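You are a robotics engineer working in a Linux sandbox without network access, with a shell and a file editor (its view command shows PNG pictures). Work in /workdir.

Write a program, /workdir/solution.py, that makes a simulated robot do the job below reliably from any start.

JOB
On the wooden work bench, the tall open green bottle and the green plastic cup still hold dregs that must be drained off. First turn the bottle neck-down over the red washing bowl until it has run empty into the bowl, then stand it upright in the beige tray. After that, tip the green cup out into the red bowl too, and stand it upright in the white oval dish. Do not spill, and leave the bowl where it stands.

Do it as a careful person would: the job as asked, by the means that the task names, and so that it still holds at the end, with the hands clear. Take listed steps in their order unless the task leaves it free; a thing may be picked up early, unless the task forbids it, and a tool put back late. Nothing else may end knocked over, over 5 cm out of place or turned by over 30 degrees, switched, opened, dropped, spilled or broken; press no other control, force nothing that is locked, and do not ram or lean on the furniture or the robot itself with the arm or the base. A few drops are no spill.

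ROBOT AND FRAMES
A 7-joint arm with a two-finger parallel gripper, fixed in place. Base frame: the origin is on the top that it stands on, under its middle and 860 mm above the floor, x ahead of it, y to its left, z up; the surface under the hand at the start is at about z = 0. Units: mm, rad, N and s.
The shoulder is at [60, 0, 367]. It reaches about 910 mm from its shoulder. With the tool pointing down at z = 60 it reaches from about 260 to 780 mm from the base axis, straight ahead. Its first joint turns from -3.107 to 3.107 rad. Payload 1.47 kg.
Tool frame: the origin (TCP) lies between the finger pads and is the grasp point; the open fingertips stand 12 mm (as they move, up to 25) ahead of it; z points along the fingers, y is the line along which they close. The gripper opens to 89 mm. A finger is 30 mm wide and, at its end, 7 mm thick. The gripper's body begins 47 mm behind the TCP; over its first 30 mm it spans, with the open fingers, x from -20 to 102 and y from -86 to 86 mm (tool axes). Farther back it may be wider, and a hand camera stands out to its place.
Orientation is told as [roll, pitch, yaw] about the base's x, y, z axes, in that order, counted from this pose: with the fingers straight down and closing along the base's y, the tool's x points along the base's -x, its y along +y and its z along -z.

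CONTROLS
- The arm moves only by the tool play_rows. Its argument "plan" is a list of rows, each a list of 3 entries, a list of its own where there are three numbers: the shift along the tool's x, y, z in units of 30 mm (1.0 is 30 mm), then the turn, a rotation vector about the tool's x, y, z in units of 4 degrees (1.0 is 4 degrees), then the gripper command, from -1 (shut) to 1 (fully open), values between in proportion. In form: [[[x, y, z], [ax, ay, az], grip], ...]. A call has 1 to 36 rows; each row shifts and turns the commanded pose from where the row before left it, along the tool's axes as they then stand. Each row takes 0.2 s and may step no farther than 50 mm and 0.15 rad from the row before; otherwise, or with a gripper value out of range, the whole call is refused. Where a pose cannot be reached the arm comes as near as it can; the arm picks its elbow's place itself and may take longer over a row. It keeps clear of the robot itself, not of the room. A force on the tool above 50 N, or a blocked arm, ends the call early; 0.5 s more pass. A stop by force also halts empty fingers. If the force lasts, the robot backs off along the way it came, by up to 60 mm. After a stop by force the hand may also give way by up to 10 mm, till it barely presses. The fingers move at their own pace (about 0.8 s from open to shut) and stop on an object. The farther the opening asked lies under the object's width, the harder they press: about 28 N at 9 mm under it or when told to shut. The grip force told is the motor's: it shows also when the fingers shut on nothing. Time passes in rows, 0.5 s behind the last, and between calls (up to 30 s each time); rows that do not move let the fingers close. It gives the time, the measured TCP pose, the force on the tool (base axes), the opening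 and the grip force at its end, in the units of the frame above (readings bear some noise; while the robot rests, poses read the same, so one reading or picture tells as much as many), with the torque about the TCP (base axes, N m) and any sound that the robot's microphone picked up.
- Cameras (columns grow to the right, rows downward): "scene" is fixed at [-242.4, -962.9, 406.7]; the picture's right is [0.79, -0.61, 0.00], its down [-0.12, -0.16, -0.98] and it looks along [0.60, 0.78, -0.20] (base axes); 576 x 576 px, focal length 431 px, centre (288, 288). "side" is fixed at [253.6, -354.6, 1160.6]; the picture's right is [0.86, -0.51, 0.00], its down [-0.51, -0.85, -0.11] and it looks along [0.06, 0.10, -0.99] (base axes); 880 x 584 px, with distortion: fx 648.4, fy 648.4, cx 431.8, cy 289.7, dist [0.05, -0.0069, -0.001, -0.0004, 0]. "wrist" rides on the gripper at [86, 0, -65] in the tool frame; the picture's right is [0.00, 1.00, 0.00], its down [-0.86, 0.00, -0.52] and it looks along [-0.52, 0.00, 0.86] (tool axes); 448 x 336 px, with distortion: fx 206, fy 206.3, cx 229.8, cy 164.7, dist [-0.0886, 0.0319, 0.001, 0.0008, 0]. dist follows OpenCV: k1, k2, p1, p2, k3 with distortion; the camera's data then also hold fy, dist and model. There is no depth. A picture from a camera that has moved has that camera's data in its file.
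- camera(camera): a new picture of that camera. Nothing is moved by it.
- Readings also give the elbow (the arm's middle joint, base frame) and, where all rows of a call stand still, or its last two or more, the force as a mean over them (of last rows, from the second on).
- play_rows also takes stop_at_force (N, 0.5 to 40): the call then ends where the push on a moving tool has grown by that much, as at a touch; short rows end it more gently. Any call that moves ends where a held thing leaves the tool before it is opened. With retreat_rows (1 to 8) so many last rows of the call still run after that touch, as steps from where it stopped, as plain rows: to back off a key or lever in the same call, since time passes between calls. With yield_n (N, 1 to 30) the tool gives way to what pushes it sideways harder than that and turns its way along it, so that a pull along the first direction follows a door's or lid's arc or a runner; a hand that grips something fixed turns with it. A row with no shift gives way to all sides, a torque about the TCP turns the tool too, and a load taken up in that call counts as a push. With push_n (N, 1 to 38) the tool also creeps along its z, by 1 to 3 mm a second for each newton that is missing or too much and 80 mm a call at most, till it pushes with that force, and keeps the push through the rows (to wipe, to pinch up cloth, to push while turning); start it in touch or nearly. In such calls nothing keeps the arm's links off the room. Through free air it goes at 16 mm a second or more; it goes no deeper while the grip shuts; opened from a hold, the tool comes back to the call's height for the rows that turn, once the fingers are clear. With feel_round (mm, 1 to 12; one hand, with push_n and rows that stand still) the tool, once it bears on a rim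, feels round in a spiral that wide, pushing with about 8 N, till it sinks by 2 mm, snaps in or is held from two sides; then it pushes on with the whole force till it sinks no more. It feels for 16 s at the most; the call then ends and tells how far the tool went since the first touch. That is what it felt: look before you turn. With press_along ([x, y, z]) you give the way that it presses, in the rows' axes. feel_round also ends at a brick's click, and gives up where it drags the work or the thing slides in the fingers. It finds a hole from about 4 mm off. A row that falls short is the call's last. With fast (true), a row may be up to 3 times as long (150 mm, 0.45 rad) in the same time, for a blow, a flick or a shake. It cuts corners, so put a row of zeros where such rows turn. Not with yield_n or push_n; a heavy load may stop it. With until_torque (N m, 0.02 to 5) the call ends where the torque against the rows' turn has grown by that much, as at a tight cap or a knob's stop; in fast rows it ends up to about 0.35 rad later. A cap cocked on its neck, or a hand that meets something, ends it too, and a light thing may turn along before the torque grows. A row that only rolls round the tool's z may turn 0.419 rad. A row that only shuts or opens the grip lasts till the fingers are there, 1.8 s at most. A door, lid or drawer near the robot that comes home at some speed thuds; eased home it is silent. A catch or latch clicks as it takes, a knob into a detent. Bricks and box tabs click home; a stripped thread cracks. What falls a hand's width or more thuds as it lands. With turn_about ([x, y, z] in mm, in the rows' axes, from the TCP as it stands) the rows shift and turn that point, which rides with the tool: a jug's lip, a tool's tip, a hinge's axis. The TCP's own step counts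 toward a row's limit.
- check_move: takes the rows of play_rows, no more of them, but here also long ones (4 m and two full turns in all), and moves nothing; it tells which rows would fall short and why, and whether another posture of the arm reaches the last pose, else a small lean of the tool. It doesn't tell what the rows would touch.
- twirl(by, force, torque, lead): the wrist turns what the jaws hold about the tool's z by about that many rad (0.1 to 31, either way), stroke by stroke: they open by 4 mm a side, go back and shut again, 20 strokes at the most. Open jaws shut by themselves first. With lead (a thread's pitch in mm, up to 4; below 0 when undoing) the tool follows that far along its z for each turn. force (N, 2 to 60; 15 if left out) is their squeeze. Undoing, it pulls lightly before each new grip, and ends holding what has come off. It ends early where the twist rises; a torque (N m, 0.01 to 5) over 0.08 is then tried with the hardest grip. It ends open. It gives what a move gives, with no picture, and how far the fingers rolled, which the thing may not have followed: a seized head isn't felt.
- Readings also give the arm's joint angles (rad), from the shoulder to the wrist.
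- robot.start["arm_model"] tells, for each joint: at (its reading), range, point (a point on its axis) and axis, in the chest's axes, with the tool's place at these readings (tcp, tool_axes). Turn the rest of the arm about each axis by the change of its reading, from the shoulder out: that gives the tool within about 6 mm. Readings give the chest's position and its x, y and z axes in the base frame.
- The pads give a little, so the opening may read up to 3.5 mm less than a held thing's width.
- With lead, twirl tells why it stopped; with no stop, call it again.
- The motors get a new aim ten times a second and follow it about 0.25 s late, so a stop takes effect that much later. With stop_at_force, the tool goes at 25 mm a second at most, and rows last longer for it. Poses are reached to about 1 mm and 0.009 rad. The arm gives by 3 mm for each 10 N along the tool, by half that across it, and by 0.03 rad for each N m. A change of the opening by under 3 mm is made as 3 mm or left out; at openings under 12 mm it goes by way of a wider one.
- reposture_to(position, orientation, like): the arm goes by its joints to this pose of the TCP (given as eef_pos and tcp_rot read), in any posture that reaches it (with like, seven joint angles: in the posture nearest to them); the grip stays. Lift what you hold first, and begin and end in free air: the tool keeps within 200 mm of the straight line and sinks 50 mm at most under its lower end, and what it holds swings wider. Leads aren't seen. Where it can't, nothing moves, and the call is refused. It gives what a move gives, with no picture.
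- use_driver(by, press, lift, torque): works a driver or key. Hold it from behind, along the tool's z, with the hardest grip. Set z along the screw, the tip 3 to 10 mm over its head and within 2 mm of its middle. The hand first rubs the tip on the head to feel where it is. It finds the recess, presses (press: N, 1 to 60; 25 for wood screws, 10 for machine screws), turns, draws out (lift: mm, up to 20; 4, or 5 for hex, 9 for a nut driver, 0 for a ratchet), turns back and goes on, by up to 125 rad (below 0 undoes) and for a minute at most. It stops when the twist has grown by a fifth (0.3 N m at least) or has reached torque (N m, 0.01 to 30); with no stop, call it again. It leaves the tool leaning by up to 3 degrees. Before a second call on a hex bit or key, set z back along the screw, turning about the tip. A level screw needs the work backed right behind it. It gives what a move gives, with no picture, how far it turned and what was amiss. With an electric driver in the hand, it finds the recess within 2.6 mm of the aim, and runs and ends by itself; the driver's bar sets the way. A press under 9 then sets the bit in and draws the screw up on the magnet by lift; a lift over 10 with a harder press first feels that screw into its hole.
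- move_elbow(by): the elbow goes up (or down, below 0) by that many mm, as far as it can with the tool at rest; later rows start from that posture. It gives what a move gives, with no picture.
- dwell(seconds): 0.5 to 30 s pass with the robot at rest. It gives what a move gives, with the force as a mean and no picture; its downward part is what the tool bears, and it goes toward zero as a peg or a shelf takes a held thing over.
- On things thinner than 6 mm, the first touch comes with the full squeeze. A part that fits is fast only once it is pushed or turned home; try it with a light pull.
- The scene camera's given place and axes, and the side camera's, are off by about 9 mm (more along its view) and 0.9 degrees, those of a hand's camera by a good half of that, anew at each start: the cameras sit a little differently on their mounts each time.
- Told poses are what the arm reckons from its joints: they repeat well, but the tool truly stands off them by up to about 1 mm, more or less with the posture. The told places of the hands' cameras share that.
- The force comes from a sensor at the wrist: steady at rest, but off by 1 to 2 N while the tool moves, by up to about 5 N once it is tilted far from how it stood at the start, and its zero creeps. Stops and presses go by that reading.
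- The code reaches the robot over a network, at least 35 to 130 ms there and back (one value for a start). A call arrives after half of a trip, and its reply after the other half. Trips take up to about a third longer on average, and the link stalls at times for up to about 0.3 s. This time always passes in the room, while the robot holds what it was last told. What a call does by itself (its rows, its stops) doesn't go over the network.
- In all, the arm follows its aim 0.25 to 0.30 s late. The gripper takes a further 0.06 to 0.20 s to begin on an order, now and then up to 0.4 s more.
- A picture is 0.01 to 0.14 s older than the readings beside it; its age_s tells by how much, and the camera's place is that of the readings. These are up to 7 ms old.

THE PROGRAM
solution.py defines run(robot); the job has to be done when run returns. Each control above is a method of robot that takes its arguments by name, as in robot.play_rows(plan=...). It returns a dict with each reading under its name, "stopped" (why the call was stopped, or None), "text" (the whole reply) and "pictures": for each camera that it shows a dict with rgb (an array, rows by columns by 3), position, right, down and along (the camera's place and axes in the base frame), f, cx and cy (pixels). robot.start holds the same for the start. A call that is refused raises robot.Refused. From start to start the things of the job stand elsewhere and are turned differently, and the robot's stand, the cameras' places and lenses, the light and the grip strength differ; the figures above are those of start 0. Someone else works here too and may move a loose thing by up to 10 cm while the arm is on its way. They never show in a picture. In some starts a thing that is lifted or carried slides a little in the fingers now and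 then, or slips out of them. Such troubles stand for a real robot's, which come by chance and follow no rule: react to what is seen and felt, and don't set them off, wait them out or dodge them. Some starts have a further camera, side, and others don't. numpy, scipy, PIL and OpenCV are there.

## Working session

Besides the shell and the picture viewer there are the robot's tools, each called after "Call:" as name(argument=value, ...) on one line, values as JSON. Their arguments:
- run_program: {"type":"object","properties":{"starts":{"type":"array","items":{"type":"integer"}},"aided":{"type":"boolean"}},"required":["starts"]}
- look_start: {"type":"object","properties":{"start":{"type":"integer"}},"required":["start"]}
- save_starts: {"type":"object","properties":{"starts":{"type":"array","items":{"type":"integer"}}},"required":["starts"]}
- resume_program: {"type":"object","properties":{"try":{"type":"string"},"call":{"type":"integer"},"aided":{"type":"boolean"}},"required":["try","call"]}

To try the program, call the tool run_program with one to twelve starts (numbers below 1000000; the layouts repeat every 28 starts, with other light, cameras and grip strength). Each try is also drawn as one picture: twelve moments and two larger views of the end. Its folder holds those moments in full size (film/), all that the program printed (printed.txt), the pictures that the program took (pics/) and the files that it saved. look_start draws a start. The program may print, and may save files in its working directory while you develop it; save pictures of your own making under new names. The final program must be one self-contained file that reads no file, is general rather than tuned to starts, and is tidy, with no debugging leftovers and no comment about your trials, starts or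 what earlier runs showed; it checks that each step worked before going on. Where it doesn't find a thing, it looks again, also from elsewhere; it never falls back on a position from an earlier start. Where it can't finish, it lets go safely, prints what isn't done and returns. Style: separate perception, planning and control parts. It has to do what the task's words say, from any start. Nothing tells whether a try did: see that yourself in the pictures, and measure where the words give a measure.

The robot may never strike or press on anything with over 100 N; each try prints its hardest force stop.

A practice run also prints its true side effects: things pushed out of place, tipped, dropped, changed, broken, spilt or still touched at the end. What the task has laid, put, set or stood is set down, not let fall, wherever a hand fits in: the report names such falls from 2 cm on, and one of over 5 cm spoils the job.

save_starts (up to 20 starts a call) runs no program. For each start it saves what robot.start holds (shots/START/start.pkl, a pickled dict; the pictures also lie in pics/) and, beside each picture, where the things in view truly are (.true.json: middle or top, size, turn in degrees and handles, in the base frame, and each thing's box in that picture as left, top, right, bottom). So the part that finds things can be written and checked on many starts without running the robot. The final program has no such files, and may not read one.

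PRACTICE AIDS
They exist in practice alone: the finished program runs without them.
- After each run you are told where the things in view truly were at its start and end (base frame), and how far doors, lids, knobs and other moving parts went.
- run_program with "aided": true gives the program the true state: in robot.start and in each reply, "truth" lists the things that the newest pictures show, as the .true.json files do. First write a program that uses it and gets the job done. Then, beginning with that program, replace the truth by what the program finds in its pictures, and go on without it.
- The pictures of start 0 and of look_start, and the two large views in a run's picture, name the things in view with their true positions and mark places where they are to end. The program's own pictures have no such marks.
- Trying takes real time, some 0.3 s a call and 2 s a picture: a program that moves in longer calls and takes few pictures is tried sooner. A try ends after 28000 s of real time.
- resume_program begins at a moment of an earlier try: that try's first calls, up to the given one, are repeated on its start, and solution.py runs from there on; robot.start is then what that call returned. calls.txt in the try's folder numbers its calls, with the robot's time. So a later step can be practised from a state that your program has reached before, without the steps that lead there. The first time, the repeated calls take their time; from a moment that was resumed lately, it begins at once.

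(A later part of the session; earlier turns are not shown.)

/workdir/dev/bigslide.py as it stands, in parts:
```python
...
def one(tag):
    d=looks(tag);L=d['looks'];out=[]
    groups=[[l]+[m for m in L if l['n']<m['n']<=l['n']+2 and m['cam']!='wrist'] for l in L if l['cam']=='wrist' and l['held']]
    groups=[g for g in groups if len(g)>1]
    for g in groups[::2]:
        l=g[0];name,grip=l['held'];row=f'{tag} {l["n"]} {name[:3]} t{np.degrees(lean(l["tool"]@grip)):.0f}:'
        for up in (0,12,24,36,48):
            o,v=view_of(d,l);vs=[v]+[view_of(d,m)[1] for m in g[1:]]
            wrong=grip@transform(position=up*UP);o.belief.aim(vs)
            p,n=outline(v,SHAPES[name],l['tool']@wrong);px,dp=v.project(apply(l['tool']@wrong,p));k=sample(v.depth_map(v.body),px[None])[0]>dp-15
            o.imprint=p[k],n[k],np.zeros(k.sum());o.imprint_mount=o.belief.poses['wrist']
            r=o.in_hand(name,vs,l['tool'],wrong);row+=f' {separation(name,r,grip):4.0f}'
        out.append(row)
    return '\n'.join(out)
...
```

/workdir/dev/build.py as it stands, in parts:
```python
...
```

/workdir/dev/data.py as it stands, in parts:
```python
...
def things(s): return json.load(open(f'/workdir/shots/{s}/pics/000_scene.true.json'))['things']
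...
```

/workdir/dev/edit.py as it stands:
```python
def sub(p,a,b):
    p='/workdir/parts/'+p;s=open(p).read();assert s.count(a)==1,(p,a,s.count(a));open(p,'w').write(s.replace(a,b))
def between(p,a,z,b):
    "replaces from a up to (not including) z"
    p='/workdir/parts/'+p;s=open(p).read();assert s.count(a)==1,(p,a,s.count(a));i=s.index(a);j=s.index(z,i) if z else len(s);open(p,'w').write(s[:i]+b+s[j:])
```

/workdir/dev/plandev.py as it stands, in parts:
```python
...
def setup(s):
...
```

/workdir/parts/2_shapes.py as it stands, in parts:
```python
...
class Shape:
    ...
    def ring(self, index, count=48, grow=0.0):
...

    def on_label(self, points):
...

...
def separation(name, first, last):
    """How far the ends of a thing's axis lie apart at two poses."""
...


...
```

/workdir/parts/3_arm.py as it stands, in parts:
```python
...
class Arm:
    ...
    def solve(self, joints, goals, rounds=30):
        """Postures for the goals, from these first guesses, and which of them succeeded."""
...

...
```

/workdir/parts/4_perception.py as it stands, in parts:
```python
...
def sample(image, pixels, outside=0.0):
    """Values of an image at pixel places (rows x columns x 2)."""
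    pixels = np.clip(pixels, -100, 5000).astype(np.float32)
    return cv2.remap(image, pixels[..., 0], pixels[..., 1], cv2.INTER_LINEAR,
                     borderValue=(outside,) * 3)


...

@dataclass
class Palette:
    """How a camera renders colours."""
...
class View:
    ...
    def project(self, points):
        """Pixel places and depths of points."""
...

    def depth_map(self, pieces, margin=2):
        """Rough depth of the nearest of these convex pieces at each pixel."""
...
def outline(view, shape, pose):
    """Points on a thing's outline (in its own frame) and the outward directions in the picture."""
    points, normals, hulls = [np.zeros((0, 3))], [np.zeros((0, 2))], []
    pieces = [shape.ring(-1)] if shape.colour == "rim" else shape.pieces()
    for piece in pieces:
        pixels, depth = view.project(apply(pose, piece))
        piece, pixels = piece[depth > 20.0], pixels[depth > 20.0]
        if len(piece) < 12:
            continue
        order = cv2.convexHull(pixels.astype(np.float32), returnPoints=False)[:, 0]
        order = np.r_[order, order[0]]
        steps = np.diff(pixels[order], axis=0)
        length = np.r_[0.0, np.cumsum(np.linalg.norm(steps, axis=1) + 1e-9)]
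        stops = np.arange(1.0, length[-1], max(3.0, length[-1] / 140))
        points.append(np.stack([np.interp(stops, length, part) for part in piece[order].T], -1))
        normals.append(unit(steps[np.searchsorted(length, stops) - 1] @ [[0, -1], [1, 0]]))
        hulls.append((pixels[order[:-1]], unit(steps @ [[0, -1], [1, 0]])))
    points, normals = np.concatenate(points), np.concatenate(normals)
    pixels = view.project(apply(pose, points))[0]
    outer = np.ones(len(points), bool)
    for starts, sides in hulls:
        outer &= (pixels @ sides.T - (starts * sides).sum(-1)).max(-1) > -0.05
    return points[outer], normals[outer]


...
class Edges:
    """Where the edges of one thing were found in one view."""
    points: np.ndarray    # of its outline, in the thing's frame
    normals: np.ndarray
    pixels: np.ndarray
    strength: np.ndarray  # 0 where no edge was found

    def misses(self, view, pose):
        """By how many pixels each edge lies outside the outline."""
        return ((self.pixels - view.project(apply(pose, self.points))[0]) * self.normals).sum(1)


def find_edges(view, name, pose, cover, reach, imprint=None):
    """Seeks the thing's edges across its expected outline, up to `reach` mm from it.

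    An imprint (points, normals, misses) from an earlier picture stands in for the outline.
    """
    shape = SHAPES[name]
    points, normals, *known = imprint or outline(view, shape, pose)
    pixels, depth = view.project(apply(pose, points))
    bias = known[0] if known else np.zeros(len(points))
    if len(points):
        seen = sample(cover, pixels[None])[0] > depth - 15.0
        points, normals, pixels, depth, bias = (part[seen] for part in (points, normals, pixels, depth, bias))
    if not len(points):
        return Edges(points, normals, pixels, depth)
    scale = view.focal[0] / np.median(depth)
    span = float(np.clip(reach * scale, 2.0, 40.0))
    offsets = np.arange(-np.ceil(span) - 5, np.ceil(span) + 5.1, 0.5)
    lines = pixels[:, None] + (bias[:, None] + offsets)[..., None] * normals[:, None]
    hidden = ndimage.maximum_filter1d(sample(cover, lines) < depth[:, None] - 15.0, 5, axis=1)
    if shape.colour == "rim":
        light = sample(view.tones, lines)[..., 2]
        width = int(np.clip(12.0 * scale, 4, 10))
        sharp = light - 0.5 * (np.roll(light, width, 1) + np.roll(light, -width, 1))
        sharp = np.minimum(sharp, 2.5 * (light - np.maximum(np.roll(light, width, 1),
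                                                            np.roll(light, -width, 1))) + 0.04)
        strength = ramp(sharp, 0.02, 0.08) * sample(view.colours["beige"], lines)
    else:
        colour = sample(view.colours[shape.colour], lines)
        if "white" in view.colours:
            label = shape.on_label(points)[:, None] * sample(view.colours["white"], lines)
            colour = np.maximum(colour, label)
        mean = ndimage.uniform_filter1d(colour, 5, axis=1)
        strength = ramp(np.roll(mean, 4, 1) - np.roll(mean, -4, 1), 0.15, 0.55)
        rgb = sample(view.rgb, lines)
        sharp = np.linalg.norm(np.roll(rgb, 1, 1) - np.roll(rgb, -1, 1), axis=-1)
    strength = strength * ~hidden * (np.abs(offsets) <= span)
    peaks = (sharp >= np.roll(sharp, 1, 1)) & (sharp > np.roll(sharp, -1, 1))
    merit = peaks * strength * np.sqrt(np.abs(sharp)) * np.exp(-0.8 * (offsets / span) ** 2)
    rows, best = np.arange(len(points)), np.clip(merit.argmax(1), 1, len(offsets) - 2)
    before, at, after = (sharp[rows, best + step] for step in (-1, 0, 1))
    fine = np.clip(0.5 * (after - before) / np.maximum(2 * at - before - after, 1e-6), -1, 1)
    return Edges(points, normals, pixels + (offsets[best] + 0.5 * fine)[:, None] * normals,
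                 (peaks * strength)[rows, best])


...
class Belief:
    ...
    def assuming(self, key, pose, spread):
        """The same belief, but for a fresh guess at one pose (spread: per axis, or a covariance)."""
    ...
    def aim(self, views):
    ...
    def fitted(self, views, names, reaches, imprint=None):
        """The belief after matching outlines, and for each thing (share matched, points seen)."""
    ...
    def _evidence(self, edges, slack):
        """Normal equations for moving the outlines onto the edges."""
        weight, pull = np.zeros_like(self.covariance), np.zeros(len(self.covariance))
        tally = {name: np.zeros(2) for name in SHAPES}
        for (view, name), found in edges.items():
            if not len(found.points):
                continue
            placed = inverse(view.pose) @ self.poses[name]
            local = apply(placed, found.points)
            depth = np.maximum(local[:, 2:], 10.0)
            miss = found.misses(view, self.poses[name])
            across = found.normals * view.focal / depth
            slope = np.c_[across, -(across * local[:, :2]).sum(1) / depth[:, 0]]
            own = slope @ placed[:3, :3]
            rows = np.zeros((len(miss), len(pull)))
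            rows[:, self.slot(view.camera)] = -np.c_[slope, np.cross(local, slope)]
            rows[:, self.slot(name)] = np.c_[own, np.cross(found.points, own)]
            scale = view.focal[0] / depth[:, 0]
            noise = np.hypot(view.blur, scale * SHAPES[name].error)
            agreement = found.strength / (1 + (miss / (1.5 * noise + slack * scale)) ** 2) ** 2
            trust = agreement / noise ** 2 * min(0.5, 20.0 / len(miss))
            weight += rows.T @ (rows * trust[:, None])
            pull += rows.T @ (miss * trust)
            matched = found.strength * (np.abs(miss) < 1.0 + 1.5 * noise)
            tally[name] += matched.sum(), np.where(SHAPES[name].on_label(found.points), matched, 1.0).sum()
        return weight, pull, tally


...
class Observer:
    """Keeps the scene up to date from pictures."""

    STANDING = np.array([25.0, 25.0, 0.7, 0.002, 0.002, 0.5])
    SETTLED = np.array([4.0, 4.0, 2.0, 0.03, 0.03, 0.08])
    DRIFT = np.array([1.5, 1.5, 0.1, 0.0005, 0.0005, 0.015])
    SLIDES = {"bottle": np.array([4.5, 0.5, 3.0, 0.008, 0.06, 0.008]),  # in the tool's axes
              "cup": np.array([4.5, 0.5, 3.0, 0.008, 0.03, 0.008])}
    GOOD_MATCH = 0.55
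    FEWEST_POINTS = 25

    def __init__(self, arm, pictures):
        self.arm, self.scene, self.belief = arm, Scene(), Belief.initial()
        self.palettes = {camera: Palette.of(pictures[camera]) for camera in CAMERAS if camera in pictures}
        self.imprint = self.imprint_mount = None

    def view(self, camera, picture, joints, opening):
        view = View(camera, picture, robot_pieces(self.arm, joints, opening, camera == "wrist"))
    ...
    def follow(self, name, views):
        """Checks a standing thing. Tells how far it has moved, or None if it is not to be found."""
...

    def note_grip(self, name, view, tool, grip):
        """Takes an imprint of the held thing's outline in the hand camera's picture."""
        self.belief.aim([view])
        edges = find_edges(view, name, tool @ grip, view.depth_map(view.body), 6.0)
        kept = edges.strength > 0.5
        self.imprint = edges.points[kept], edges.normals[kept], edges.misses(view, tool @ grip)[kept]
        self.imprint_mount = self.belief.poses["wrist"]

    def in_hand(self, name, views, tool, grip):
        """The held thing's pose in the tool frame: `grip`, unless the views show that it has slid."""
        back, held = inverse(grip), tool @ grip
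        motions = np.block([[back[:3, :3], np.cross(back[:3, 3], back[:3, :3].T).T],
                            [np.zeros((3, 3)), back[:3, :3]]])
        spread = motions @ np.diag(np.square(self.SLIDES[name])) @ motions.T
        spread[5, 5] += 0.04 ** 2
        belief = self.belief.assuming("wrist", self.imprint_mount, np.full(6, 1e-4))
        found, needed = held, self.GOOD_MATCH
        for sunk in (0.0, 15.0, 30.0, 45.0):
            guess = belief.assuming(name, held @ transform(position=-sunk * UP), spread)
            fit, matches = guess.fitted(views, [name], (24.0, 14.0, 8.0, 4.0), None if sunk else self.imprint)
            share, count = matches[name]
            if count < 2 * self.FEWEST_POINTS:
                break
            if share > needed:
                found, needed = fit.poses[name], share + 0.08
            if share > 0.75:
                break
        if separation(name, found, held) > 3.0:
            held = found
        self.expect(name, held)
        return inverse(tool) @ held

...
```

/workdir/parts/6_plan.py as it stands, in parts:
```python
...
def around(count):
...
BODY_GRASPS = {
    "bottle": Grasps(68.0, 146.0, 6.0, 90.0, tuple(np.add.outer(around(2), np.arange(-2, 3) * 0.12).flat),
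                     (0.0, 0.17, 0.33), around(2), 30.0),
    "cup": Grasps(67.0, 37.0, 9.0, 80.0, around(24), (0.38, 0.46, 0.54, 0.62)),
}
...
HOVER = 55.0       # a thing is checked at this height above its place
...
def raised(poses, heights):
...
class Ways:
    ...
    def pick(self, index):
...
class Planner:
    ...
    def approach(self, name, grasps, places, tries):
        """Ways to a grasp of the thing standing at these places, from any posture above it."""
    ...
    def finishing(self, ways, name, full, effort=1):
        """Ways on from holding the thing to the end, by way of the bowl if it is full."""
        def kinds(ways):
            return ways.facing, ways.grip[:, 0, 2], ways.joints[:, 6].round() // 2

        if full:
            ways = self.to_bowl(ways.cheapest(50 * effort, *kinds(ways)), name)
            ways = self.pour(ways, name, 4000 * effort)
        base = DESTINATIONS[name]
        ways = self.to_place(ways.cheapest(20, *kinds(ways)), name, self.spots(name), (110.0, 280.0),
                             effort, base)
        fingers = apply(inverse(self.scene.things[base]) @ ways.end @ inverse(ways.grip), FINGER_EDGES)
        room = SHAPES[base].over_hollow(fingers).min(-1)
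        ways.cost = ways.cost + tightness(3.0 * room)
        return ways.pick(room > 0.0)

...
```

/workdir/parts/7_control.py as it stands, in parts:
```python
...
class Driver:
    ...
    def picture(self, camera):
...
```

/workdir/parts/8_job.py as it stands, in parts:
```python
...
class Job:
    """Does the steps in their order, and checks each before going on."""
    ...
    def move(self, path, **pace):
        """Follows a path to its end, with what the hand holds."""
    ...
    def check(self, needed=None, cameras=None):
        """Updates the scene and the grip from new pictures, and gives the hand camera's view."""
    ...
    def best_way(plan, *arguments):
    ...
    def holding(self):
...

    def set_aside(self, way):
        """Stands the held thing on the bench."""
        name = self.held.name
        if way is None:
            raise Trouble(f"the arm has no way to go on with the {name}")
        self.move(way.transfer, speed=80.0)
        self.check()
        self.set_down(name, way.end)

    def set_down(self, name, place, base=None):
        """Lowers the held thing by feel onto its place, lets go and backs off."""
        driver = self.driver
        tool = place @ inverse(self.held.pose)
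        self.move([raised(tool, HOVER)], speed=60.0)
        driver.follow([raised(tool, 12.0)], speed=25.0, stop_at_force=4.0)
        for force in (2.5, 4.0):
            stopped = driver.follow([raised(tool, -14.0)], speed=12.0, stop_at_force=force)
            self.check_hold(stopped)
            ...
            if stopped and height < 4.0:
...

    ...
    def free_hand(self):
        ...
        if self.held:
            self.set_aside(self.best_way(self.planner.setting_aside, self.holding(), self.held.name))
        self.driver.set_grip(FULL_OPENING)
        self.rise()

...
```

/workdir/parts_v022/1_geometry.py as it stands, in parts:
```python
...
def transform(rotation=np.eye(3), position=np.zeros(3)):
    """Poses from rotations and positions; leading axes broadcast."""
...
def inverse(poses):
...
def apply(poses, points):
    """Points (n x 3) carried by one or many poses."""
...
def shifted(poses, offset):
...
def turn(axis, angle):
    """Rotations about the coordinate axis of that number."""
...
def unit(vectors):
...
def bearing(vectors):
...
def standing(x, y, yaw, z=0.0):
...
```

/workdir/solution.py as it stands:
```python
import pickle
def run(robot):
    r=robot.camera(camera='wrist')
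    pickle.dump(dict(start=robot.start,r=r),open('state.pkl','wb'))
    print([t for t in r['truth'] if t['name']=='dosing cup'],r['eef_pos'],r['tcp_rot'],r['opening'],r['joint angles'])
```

```bash
cd /workdir/dev; export OMP_NUM_THREADS=1 OPENBLAS_NUM_THREADS=1; python3 - <<'E'
from edit import *
sub('4_perception.py','''@dataclass
class Edges:''','''def label_borders(view, shape, pose):
    """Points at which a thing's colour meets its label, and the ways out of that colour in the picture."""
    levels = np.arange(*shape.label, 2.0)[:, None, None] * UP
    points = (shape.ring(1, 200) * [1, 1, 0] + levels).reshape(-1, 3)
    eye = (inverse(pose) @ view.pose)[:3, 3]
    points = points[(unit(points * [1, 1, 0]) * unit(eye - points)).sum(1) > 0.0]
    colour = cv2.GaussianBlur(view.colours[shape.colour], (0, 0), 1.5)
    slopes = sample(np.dstack(np.gradient(colour)[::-1]), view.project(apply(pose, points))[0][None])[0]
    steep = np.nonzero(np.linalg.norm(slopes, axis=1) > 0.15)[0]
    steep = steep[::1 + len(steep) // 100]
    return points[steep], -unit(slopes[steep]), np.zeros(len(steep))


@dataclass
class Edges:''')
sub('4_perception.py','''    strength: np.ndarray  # 0 where no edge was found
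''','''    strength: np.ndarray  # 0 where no edge was found
    faint: np.ndarray     # where it need not show
''')
sub('4_perception.py','''    points, normals, *known = imprint or outline(view, shape, pose)
    pixels, depth = view.project(apply(pose, points))
    bias = known[0] if known else np.zeros(len(points))
''','''    points, normals, bias = imprint or outline(view, shape, pose)
    pixels, depth = view.project(apply(pose, points))
''')
sub('4_perception.py','''    if not len(points):
        return Edges(points, normals, pixels, depth)
''','''    faint = shape.on_label(points) & (imprint is None)
    if not len(points):
        return Edges(points, normals, pixels, depth, faint)
''')
sub('4_perception.py','''            label = shape.on_label(points)[:, None] * sample(view.colours["white"], lines)
            colour = np.maximum(colour, label)
''','''            colour = np.maximum(colour, faint[:, None] * sample(view.colours["white"], lines))
''')
sub('4_perception.py','''                 (peaks * strength)[rows, best])''','''                 (peaks * strength)[rows, best], faint)''')
sub('4_perception.py','''np.where(SHAPES[name].on_label(found.points), matched, 1.0).sum()''','''np.where(found.faint, matched, 1.0).sum()''')
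sub('4_perception.py','''    return points[outer], normals[outer]
''','''    return points[outer], normals[outer], np.zeros(outer.sum())
''')
sub('4_perception.py','''    """Points on a thing's outline (in its own frame) and the outward directions in the picture."""''','''    """A thing's outline, as a contour: points in its frame, outward ways in the picture, offsets there."""''')
sub('4_perception.py','''    """Points at which a thing's colour meets its label, and the ways out of that colour in the picture."""''','''    """The contour along which the picture shows a thing's colour to meet its label."""''')
sub('4_perception.py','''    An imprint (points, normals, misses) from an earlier picture stands in for the outline.''','''    An imprint, the contour of the thing's colour in an earlier picture, stands in for the outline.''')
between('4_perception.py','    def note_grip(','    def in_hand(','''    def note_grip(self, name, view, tool, grip):
        """Takes an imprint of the held thing's colour in the hand camera's picture."""
        shape, pose, cover, parts = SHAPES[name], tool @ grip, view.depth_map(view.body), []
        self.belief.aim([view])
        sought = [(6.0, None)] + ([(1.0, label_borders(view, shape, pose))] if any(shape.label) else [])
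        for reach, contour in sought:
            edges = find_edges(view, name, pose, cover, reach, contour)
            kept = (edges.strength > 0.5) & ~edges.faint
            parts.append((edges.points[kept], edges.normals[kept], edges.misses(view, pose)[kept]))
        self.imprint = tuple(map(np.concatenate, zip(*parts)))
        self.imprint_mount = self.belief.poses["wrist"]

''')
between('4_perception.py','        found, needed = held, self.GOOD_MATCH','        if separation(name, found','''        found, needed = held, self.GOOD_MATCH
        for sunk, reach, enough in self.SLIDE_SEARCHES:
            guess = belief.assuming(name, held @ transform(position=-sunk * UP), spread)
            fit, matches = guess.fitted(views, [name], np.geomspace(reach, 4.0, 4),
                                        None if sunk else self.imprint)
            share, count = matches[name]
            if share > needed and count >= 2 * self.FEWEST_POINTS:
                found, needed = fit.poses[name], share + 0.03
            if needed > enough:
                break
''')
sub('4_perception.py','''    GOOD_MATCH = 0.55
''','''    # A held thing is sought ever farther off: (how far sunk, reach, match that ends the search).
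    SLIDE_SEARCHES = ((0, 8, 0.92), (0, 24, 0.72), (15, 24, 0.78), (30, 24, 0.78), (45, 24, 0.78))
    GOOD_MATCH = 0.55
''')
E
sed -i 's/p,n=outline(/p,n,_=outline(/' bigslide.py
time python3 evalhand.py; NOSIDE=1 python3 evalhand.py;python3 rehand.py 027_start1012 | head -16
```

```text
013_start20 error("OpenCV(4.12.0) /io/opencv/modules/imgproc/src/imgwarp.cpp:1703: error: (-215:Assertion failed) !_map1.empty() in function 'remap'\n")
013_start26 error("OpenCV(4.12.0) /io/opencv/modules/imgproc/src/imgwarp.cpp:1703: error: (-215:Assertion failed) !_map1.empty() in function 'remap'\n")
015_start30 error("OpenCV(4.12.0) /io/opencv/modules/imgproc/src/imgwarp.cpp:1703: error: (-215:Assertion failed) !_map1.empty() in function 'remap'\n")
015_start31 error("OpenCV(4.12.0) /io/opencv/modules/imgproc/src/imgwarp.cpp:1703: error: (-215:Assertion failed) !_map1.empty() in function 'remap'\n")
015_start32 error("OpenCV(4.12.0) /io/opencv/modules/imgproc/src/imgwarp.cpp:1703: error: (-215:Assertion failed) !_map1.empty() in function 'remap'\n")
015_start38 error("OpenCV(4.12.0) /io/opencv/modules/imgproc/src/imgwarp.cpp:1703: error: (-215:Assertion failed) !_map1.empty() in function 'remap'\n")
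015_start40 error("OpenCV(4.12.0) /io/opencv/modules/imgproc/src/imgwarp.cpp:1703: error: (-215:Assertion failed) !_map1.empty() in function 'remap'\n")
018_start132 error("OpenCV(4.12.0) /io/opencv/modules/imgproc/src/imgwarp.cpp:1703: error: (-215:Assertion failed) !_map1.empty() in function 'remap'\n")
018_start39 error("OpenCV(4.12.0) /io/opencv/modules/imgproc/src/imgwarp.cpp:1703: error: (-215:Assertion failed) !_map1.empty() in function 'remap'\n")
013_start19 error("OpenCV(4.12.0) /io/opencv/modules/imgproc/src/imgwarp.cpp:1703: error: (-215:Assertion failed) !_map1.empty() in function 'remap'\n")
013_start23 error("OpenCV(4.12.0) /io/opencv/modules/imgproc/src/imgwarp.cpp:1703: error: (-215:Assertion failed) !_map1.empty() in function 'remap'\n")
013_start24 error("OpenCV(4.12.0) /io/opencv/modules/imgproc/src/imgwarp.cpp:1703: error: (-215:Assertion failed) !_map1.empty() in function 'remap'\n")
015_start28 error("OpenCV(4.12.0) /io/opencv/modules/imgproc/src/imgwarp.cpp:1703: error: (-215:Assertion failed) !_map1.empty() in function 'remap'\n")
023_start12 error("OpenCV(4.12.0) /io/opencv/modules/imgproc/src/imgwarp.cpp:1703: error: (-215:Assertion failed) !_map1.empty() in function 'remap'\n")
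023_start132 error("OpenCV(4.12.0) /io/opencv/modules/imgproc/src/imgwarp.cpp:1703: error: (-215:Assertion failed) !_map1.empty() in function 'remap'\n")
023_start24 error("OpenCV(4.12.0) /io/opencv/modules/imgproc/src/imgwarp.cpp:1703: error: (-215:Assertion failed) !_map1.empty() in function 'remap'\n")
024_start26 error("OpenCV(4.12.0) /io/opencv/modules/imgproc/src/imgwarp.cpp:1703: error: (-215:Assertion failed) !_map1.empty() in function 'remap'\n")
top 30 pos [2.4 3.5 3.7 3.7] tilt [0.6 0.9 1.  1. ] imprint [133. 164.]
     [('015_start37', 31, 3, 1), ('013_start22', 36, 3, 1), ('015_start36', 35, 3, 1), ('015_start36', 44, 4, 0)]
under 54 pos [2.  3.5 4.2 4.5] tilt [0.3 0.9 2.1 2.1] imprint [47.  81.5]
     [('014_start57', 61, 4, 2), ('023_start1', 45, 2, 2), ('014_start57', 31, 5, 0), ('023_start1', 31, 2, 2)]
013_start19 error("OpenCV(4.12.0) /io/opencv/modules/imgproc/src/imgwarp.cpp:1703: error: (-215:Assertion failed) !_map1.empty() in function 'remap'\n")
013_start26 error("OpenCV(4.12.0) /io/opencv/modules/imgproc/src/imgwarp.cpp:1703: error: (-215:Assertion failed) !_map1.empty() in function 'remap'\n")
015_start30 error("OpenCV(4.12.0) /io/opencv/modules/imgproc/src/imgwarp.cpp:1703: error: (-215:Assertion failed) !_map1.empty() in function 'remap'\n")
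015_start31 error("OpenCV(4.12.0) /io/opencv/modules/imgproc/src/imgwarp.cpp:1703: error: (-215:Assertion failed) !_map1.empty() in function 'remap'\n")
015_start32 error("OpenCV(4.12.0) /io/opencv/modules/imgproc/src/imgwarp.cpp:1703: error: (-215:Assertion failed) !_map1.empty() in function 'remap'\n")
015_start38 error("OpenCV(4.12.0) /io/opencv/modules/imgproc/src/imgwarp.cpp:1703: error: (-215:Assertion failed) !_map1.empty() in function 'remap'\n")
015_start40 error("OpenCV(4.12.0) /io/opencv/modules/imgproc/src/imgwarp.cpp:1703: error: (-215:Assertion failed) !_map1.empty() in function 'remap'\n")
018_start132 error("OpenCV(4.12.0) /io/opencv/modules/imgproc/src/imgwarp.cpp:1703: error: (-215:Assertion failed) !_map1.empty() in function 'remap'\n")
018_start39 error("OpenCV(4.12.0) /io/opencv/modules/imgproc/src/imgwarp.cpp:1703: error: (-215:Assertion failed) !_map1.empty() in function 'remap'\n")
013_start20 error("OpenCV(4.12.0) /io/opencv/modules/imgproc/src/imgwarp.cpp:1703: error: (-215:Assertion failed) !_map1.empty() in function 'remap'\n")
013_start23 error("OpenCV(4.12.0) /io/opencv/modules/imgproc/src/imgwarp.cpp:1703: error: (-215:Assertion failed) !_map1.empty() in function 'remap'\n")
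013_start24 error("OpenCV(4.12.0) /io/opencv/modules/imgproc/src/imgwarp.cpp:1703: error: (-215:Assertion failed) !_map1.empty() in function 'remap'\n")
015_start28 error("OpenCV(4.12.0) /io/opencv/modules/imgproc/src/imgwarp.cpp:1703: error: (-215:Assertion failed) !_map1.empty() in function 'remap'\n")
023_start12 error("OpenCV(4.12.0) /io/opencv/modules/imgproc/src/imgwarp.cpp:1703: error: (-215:Assertion failed) !_map1.empty() in function 'remap'\n")
023_start132 error("OpenCV(4.12.0) /io/opencv/modules/imgproc/src/imgwarp.cpp:1703: error: (-215:Assertion failed) !_map1.empty() in function 'remap'\n")
023_start24 error("OpenCV(4.12.0) /io/opencv/modules/imgproc/src/imgwarp.cpp:1703: error: (-215:Assertion failed) !_map1.empty() in function 'remap'\n")
024_start26 error("OpenCV(4.12.0) /io/opencv/modules/imgproc/src/imgwarp.cpp:1703: error: (-215:Assertion failed) !_map1.empty() in function 'remap'\n")
top 30 pos [2.5 3.4 4.7 5.1] tilt [0.6 1.1 2.  2.1] imprint [133. 164.]
     [('024_start22', 34, 3, 2), ('013_start22', 32, 5, 0), ('014_start69', 62, 2, 2), ('014_start69', 58, 3, 1)]
under 54 pos [ 2.1  3.8 13.7 23.9] tilt [0.3 0.9 2.1 2.1] imprint [47.  81.5]
     [('027_start1012', 48, 24, 0), ('015_start33', 49, 5, 0), ('013_start21', 44, 3, 2), ('015_start33', 31, 3, 2)]
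bottle imprint 97
   26 before 3,-1,1 t0/0
       [  0.96 200.6 ] 2,-1,1 t0/0 sep 1
   30 before 4,1,-0 t0/0
       [  0.86 166.  ] 3,-0,0 t0/0 sep 1
       [  0.88 166.  ] 3,-0,0 t0/0 sep 1
   35 before 2,2,2 t72/69
       [  0.76 197.04] 1,0,1 t69/69 sep 9
       [  0.77 196.59] 1,0,1 t69/69 sep 9
   44 before 1,1,-1 t4/7
       [  0.74 164.  ] 1,0,0 t6/7 sep 6
       [  0.74 164.  ] 1,0,1 t7/7 sep 6
   48 before -1,-2,-0 t0/2
       [  0.7  149.28] 1,-0,1 t3/2 sep 9
       [  0.7  147.02] 1,0,1 t3/2 sep 9
cup imprint 110Traceback (most recent call last):
  File "/workdir/dev/evalhand.py", line 24, in <module>
    print(k,len(r),'pos',np.percentile(a[:,0],[50,90,99,100]).round(1),'tilt',np.percentile(a[:,1],[50,90,99,100]).round(1),'imprint',np.percentile(a[:,2],[0,50]))
                                       ~^^^^^
IndexError: too many indices for array: array is 1-dimensional, but 2 were indexed

real	0m34.001s
user	1m2.148s
sys	0m1.116s
Traceback (most recent call last):
  File "/workdir/dev/evalhand.py", line 24, in <module>
    print(k,len(r),'pos',np.percentile(a[:,0],[50,90,99,100]).round(1),'tilt',np.percentile(a[:,1],[50,90,99,100]).round(1),'imprint',np.percentile(a[:,2],[0,50]))
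                                       ~^^^^^
IndexError: too many indices for array: array is 1-dimensional, but 2 were indexed
```

```bash
cd /workdir/dev; export OMP_NUM_THREADS=1 OPENBLAS_NUM_THREADS=1; python3 - <<'E'
from edit import *
sub('4_perception.py','''    pixels = np.clip(pixels, -100, 5000).astype(np.float32)
''','''    if not pixels.size:
        return np.zeros(pixels.shape[:2] + image.shape[2:])
    pixels = np.clip(pixels, -100, 5000).astype(np.float32)
''')
sub('4_perception.py','''    if len(points):
        seen = sample(cover, pixels[None])[0] > depth - 15.0
        points, normals, pixels, depth, bias = (part[seen] for part in (points, normals, pixels, depth, bias))
''','''    seen = sample(cover, pixels[None])[0] > depth - 15.0
    points, normals, pixels, depth, bias = (part[seen] for part in (points, normals, pixels, depth, bias))
''')
sub('4_perception.py','''        sought = [(6.0, None)] + ([(1.0, label_borders(view, shape, pose))] if any(shape.label) else [])
        for reach, contour in sought:''','''        for reach, contour in ((6.0, None), (1.0, label_borders(view, shape, pose))):''')
between('4_perception.py','    # A held thing is sought','    GOOD_MATCH','')
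between('4_perception.py','        found, needed = held, self.GOOD_MATCH','        if separation(name, found','''
        def match(reach, sunk=0.0, imprint=None):
            guess = belief.assuming(name, held @ transform(position=-sunk * UP), spread)
            fit, matches = guess.fitted(views, [name], np.geomspace(reach, 4.0, 4), imprint)
            share, count = matches[name]
            return share * (count >= 2 * self.FEWEST_POINTS), fit.poses[name]

        best, found = self.GOOD_MATCH, held
        for reach in (8.0, 24.0):
            share, pose = match(reach, imprint=self.imprint)
            if share > best:
                best, found = share + 0.03, pose
        for sunk in (15.0, 30.0, 45.0) if best < 0.68 else ():
            share, pose = match(24.0, sunk)
            if share > max(best, 0.72):
                best, found = share, pose
''')
E
time python3 evalhand.py; NOSIDE=1 python3 evalhand.py; python3 bigslide.py 015_start36 015_start37 015_start38 015_start33 027_start1012
```

```text
top 114 pos [1.9 3.1 3.9 4.2] tilt [0.5 1.2 1.9 2.3] imprint [ 96. 133.]
     [('018_start39', 77, 4, 2), ('018_start39', 73, 3, 2), ('013_start19', 30, 3, 1), ('018_start39', 95, 4, 1)]
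under 54 pos [2.  3.5 4.2 4.5] tilt [0.3 0.9 2.1 2.1] imprint [47.  81.5]
     [('014_start57', 61, 4, 2), ('023_start1', 45, 2, 2), ('014_start57', 31, 5, 0), ('023_start1', 31, 2, 2)]
neck 14 pos [1.7 2.3 2.4 2.4] tilt [0.2 0.4 0.7 0.8] imprint [18. 24.]
     [('023_start12', 26, 2, 1), ('018_start39', 39, 2, 0), ('018_start39', 44, 2, 0), ('015_start40', 30, 2, 0)]
cup 197 pos [1.8 2.8 3.8 4.5] tilt [0.5 2.6 4.2 4.7] imprint [ 91. 112.]
     [('015_start28', 131, 3, 5), ('015_start28', 135, 2, 5), ('015_start30', 104, 3, 4), ('015_start28', 127, 3, 3)]
top 114 pos [2.  3.3 4.6 5.1] tilt [0.5 1.1 2.3 2.7] imprint [ 96. 133.]
     [('018_start39', 77, 4, 3), ('018_start39', 73, 3, 2), ('024_start22', 34, 3, 2), ('013_start22', 32, 5, 0)]
under 54 pos [2.1 3.7 4.6 4.7] tilt [0.3 0.9 2.1 2.1] imprint [47.  81.5]
     [('015_start33', 49, 5, 0), ('013_start21', 44, 3, 2), ('015_start33', 31, 3, 2), ('023_start1', 45, 2, 2)]
neck 14 pos [1.7 2.2 2.4 2.4] tilt [0.2 0.4 0.7 0.8] imprint [18. 24.]
     [('023_start12', 26, 2, 1), ('018_start39', 39, 2, 0), ('015_start40', 30, 2, 0), ('018_start39', 44, 2, 0)]
cup 197 pos [1.8 2.9 3.7 4.5] tilt [0.4 2.2 4.4 5.5] imprint [ 91. 112.]
     [('015_start32', 84, 2, 5), ('015_start28', 131, 3, 4), ('015_start32', 80, 2, 5), ('023_start4', 87, 3, 3)]
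015_start36 26 bot t0:    0    3    3    4    4
015_start36 35 bot t72:    0    3    3    3    3
015_start36 48 bot t0:    0    3    3    4    3
015_start36 78 cup t0:    0    3    3    1    2
015_start36 91 cup t0:    0    3    2    1    3
015_start37 27 bot t0:    0    2    3    4    2
015_start37 36 bot t71:    0    2    2    3    3
015_start37 49 bot t0:    0    3    3    3    4
015_start37 80 cup t0:    0    1    1    1    1
015_start37 93 cup t0:    0    1    1    2    1
015_start38 27 bot t0:    0    2    2    3    3
015_start38 36 bot t71:    4    3    2    2    3
015_start38 49 bot t0:    4    5    5   12   16
015_start38 80 cup t0:    0    2    2    2    3
015_start38 89 cup t38:    0    2    3    3    3
015_start38 101 cup t0:    3    3    4    4    4
015_start33 27 bot t0:   20   19   18   46   43
015_start33 36 bot t71:    5    5    6    6    6
015_start33 49 bot t0:    5    5   10    7    7
015_start33 81 cup t0:    0    3    3    4    3
015_start33 94 cup t0:    3    3    4    4    3
015_start33 102 cup t0:    0    3    3    5    2
027_start1012 26 bot t0:    0    2    3    3    3
027_start1012 35 bot t72:   17    9   11   14   15
027_start1012 48 bot t0:   25   25   25   36   48
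027_start1012 82 cup t0:    0    2    3    2    2
027_start1012 91 cup t38:    0    3    3    4    2
027_start1012 103 cup t0:    3    3    3    3    3
real	1m4.783s
user	2m3.606s
sys	0m1.004s
```

```bash
cd /workdir/dev; export OMP_NUM_THREADS=1 OPENBLAS_NUM_THREADS=1; python3 - <<'E'
from edit import *
sub('6_plan.py','around(24), (0.38, 0.46, 0.54, 0.62)),','around(36), (0.52, 0.6, 0.68)),')
sub('6_plan.py','return ways.pick(room > 0.0)','return ways.pick(room > -2.0)')
between('8_job.py','    def set_aside(','        driver.follow([raised(tool, 12.0)]','''    def set_aside(self, way=None):
        """Stands the held thing on the bench: by this way, by any way, or else right where it is."""
        name = self.held.name
        if way is None:
            way = self.best_way(self.planner.setting_aside, self.holding(), name)
        if way is None:
            held = self.driver.pose @ self.held.pose
            self.set_down(name, standing(*held[:2, 3], bearing(held[:3, 0])))
        else:
            self.move(way.transfer, speed=80.0)
            self.check()
            self.set_down(name, way.end)

    def set_down(self, name, place, base=None):
        """Lowers the held thing by feel onto its place, lets go and backs off."""
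        driver = self.driver
        tool = place @ inverse(self.held.pose)
        over = raised(tool, max(driver.pose[2, 3] - tool[2, 3], 0.7 * HOVER))
        self.move([over], speed=60.0)
''')
sub('8_job.py','''            self.move([raised(tool, HOVER)], speed=60.0)
            raise''','''            self.move([over], speed=60.0)
            raise''')
sub('8_job.py','''            self.set_aside(self.best_way(self.planner.setting_aside, self.holding(), self.held.name))
        self.driver.set_grip''','''            self.set_aside()
        self.driver.set_grip''')
E
time python3 plandev.py | cut -d'|' -f1,3 | awk '{printf "%s:%s/%s %s %s; ", $1,$3,$4,$6,$8}'
cat > slidplan.py <<'E'
"how the plan goes on after slides of the emptied thing, over its place"
from plandev import *
def one(s):
    P,q=setup(s);out=f'{s:2d}'
    P.scene.things['bottle']=standing(*P.scene.things['tray'][:2,3],0.,5.)
    n='cup';b=P.finishing(P.approach(n,BODY_GRASPS[n],P.scene.things[n][None],12),n,True).best()
    j=b.joints
    for T in list(b.retreat[::-1])+[b.lower[-1],b.transfer[-1]]: j=P.arm.solve(j[None],T[None])[0][0]
    for dz,tilt in ((8,0),(12,0),(16,0),(12,.15),(12,-.15),(0,.25),(0,-.25),(-14,0)):
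        hand=inverse(b.grip);hand=shifted(hand,-dz*UP)@transform(turn(1,tilt));g=inverse(hand);h=P.holding(j,g)
        out+=' '+('F' if Job.best_way(P.finishing,h,n,False) is not None else 'T' if Job.best_way(P.turning,h,n,False) is not None else 'A' if Job.best_way(P.setting_aside,h,n) is not None else '-')
    return out
if __name__=='__main__':
    import multiprocessing as mp
    with mp.Pool(2) as p: print(' | '.join(p.imap(one,[s for s in range(28) if s!=18])))
E
echo; time python3 slidplan.py
```

```text
0:205/143 c5.5 p30; 1:153/55 c11.5 p30; 2:168/316 c5.6 p30; 3:90/186 c6.7 p39; 4:186/86 c8.0 p30; 5:151/118 c5.6 p34; 6:259/207 c5.9 p30; 7:142/79 c7.1 p34; 8:182/163 c5.8 p34; 9:93/191 c6.1 p39; 10:82/197 c6.0 p34; 11:199/229 c6.5 p34; 12:197/161 c7.6 p39; 13:241/158 c7.9 p34; 14:171/268 c5.8 p34; 15:107/197 c6.4 p30; 16:98/199 c5.5 p30; 17:159/44 c7.3 p30; 19:130/118 c6.5 p34; 20:178/257 c6.6 p34; 21:172/93 c7.6 p34; 22:95/302 c6.6 p30; 23:227/109 c6.3 p34; 24:189/314 c6.4 p30; 25:170/81 c6.6 p30; 26:109/225 c8.1 p39; 27:150/31 c7.4 p30; 
 0 F F T F F F F F |  1 T T T T T F F F |  2 F F T F F F F F |  3 F T T F F F F F |  4 T T T T T F F F |  5 F F T F F F F F |  6 F F T F T F F F |  7 F T T T T F F F |  8 F F T F F F F F |  9 F F T F F F F F | 10 F F T F F F F F | 11 F T T T T F F F | 12 F F T F F F F F | 13 F T T T T F F F | 14 F F T F F F F F | 15 F T T T T F F F | 16 F F T F F F F F | 17 F T T T T F F F | 19 F T T T T F F F | 20 F F T F F F F F | 21 F T T T T F F F | 22 F F T F F F F F | 23 F F T F F F F F | 24 F F T F F F F F | 25 F F T F T F F F | 26 F F T F F F F F | 27 F F T F F F F F
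real	0m59.053s
user	1m45.085s
sys	0m5.870s

real	1m11.602s
user	2m8.768s
sys	0m3.907s
```

```bash
cd /workdir/dev; export OMP_NUM_THREADS=1 OPENBLAS_NUM_THREADS=1; cat > slidplan2.py <<'E'
from plandev import *
def verdict(P,h,n,full): return 'F' if Job.best_way(P.finishing,h,n,full) is not None else 'T' if Job.best_way(P.turning,h,n,full) is not None else 'A' if Job.best_way(P.setting_aside,h,n) is not None else '-'
def one(s):
    P,q=setup(s);out=f'{s:2d}'
    for n in('bottle','cup'):
        b=P.finishing(P.approach(n,BODY_GRASPS[n],P.scene.things[n][None],12),n,True).best()
        if b is not None:
            j=b.joints
            for T in list(b.retreat[::-1])+[b.lower[-1],b.transfer[-1]]: j=P.arm.solve(j[None],T[None])[0][0]
            k=b.posture
            for T in list(b.descend)+list(b.reach)+list(b.lift): k=P.arm.solve(k[None],T[None])[0][0]
            for q,full in ((k,True),(b.upright,False),(j,False)):
                out+=' '
                for dz,tilt in ((12,.2),(12,-.2),(-15,.2),(-15,-.2)):
                    hand=shifted(inverse(b.grip),-dz*UP)@transform(turn(1,tilt));out+=verdict(P,P.holding(q,inverse(hand)),n,full)
        out+=' /';P.scene.things['bottle']=standing(*P.scene.things['tray'][:2,3],0.,5.)
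    return out
if __name__=='__main__':
    import multiprocessing as mp
    with mp.Pool(2) as p:
        for o in p.imap(one,[s for s in range(28) if s!=18]): print(o,flush=True)
E
time python3 slidplan2.py
```

```text
 0 / FFFF FFFF FFFF /
 1 FFFF FFFF FFFF / -TFF -TFF -TFF /
 2 FFFF FFFF FFFF / FFFF FFFF FFFF /
 3 TTTF FFFF FFFF / FFFF FFFF FFFF /
 4 FFFF FFFF FFFF / -TFF -TFF -TFF /
 5 FFFF FFFF FFFF / FFFF FFFF FFFF /
 6 TFFF TFFF TFFF / FFFF FFFF FFFF /
 7 FFFF FFFF FFFF / -TFF -TFF -TFF /
 8 FFFF FFFF FFFF / FFFF FFFF FFFF /
 9 FFFF FFFF FFFF / FFFF FFFF FFFF /
10 FFFF FFFF FFFF / FFFF FFFF FFFF /
11 / TFFF TTFF TTFF /
12 / FFFF FFFF FFFF /
13 FFFF FFFF FFFF / TTFF TTFF TTFF /
14 FFFF FFFF FFFF / FFFF FFFF FFFF /
15 FFFF FFFF FFFF / FTFF FTFF FTFF /
16 FFFF FFFF FFFF / FFFF FFFF FFFF /
17 FFFF FFFF FFFF / FFFF FTFF -TFF /
19 FFFF FFFF FFFF / FFFF FFFF FFFF /
20 / FFTT FFFF FFFF /
21 FFFF FFFF FFFF / TTFF TTFF TTFF /
22 TFTF FFFF FFFF / FFFF FFFF FFFF /
23 FFFF FFFF FFFF / FFFF FFFF FFFF /
24 FFFF FFFF FFFF / FFFF FFFF FFFF /
25 FFFF FFFF FFFF / FTFF FTFF FTFF /
26 TFTF TFFF FFFF / FFFF FFFF FFFF /
27 FFFF FFFF FFFF / FFFF FFFF FFFF /
real	3m23.656s
user	6m21.312s
sys	0m11.679s
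```

```bash
cd /workdir/dev; python3 build.py
```

```text
unused __len__ 1213
1859 lines
```

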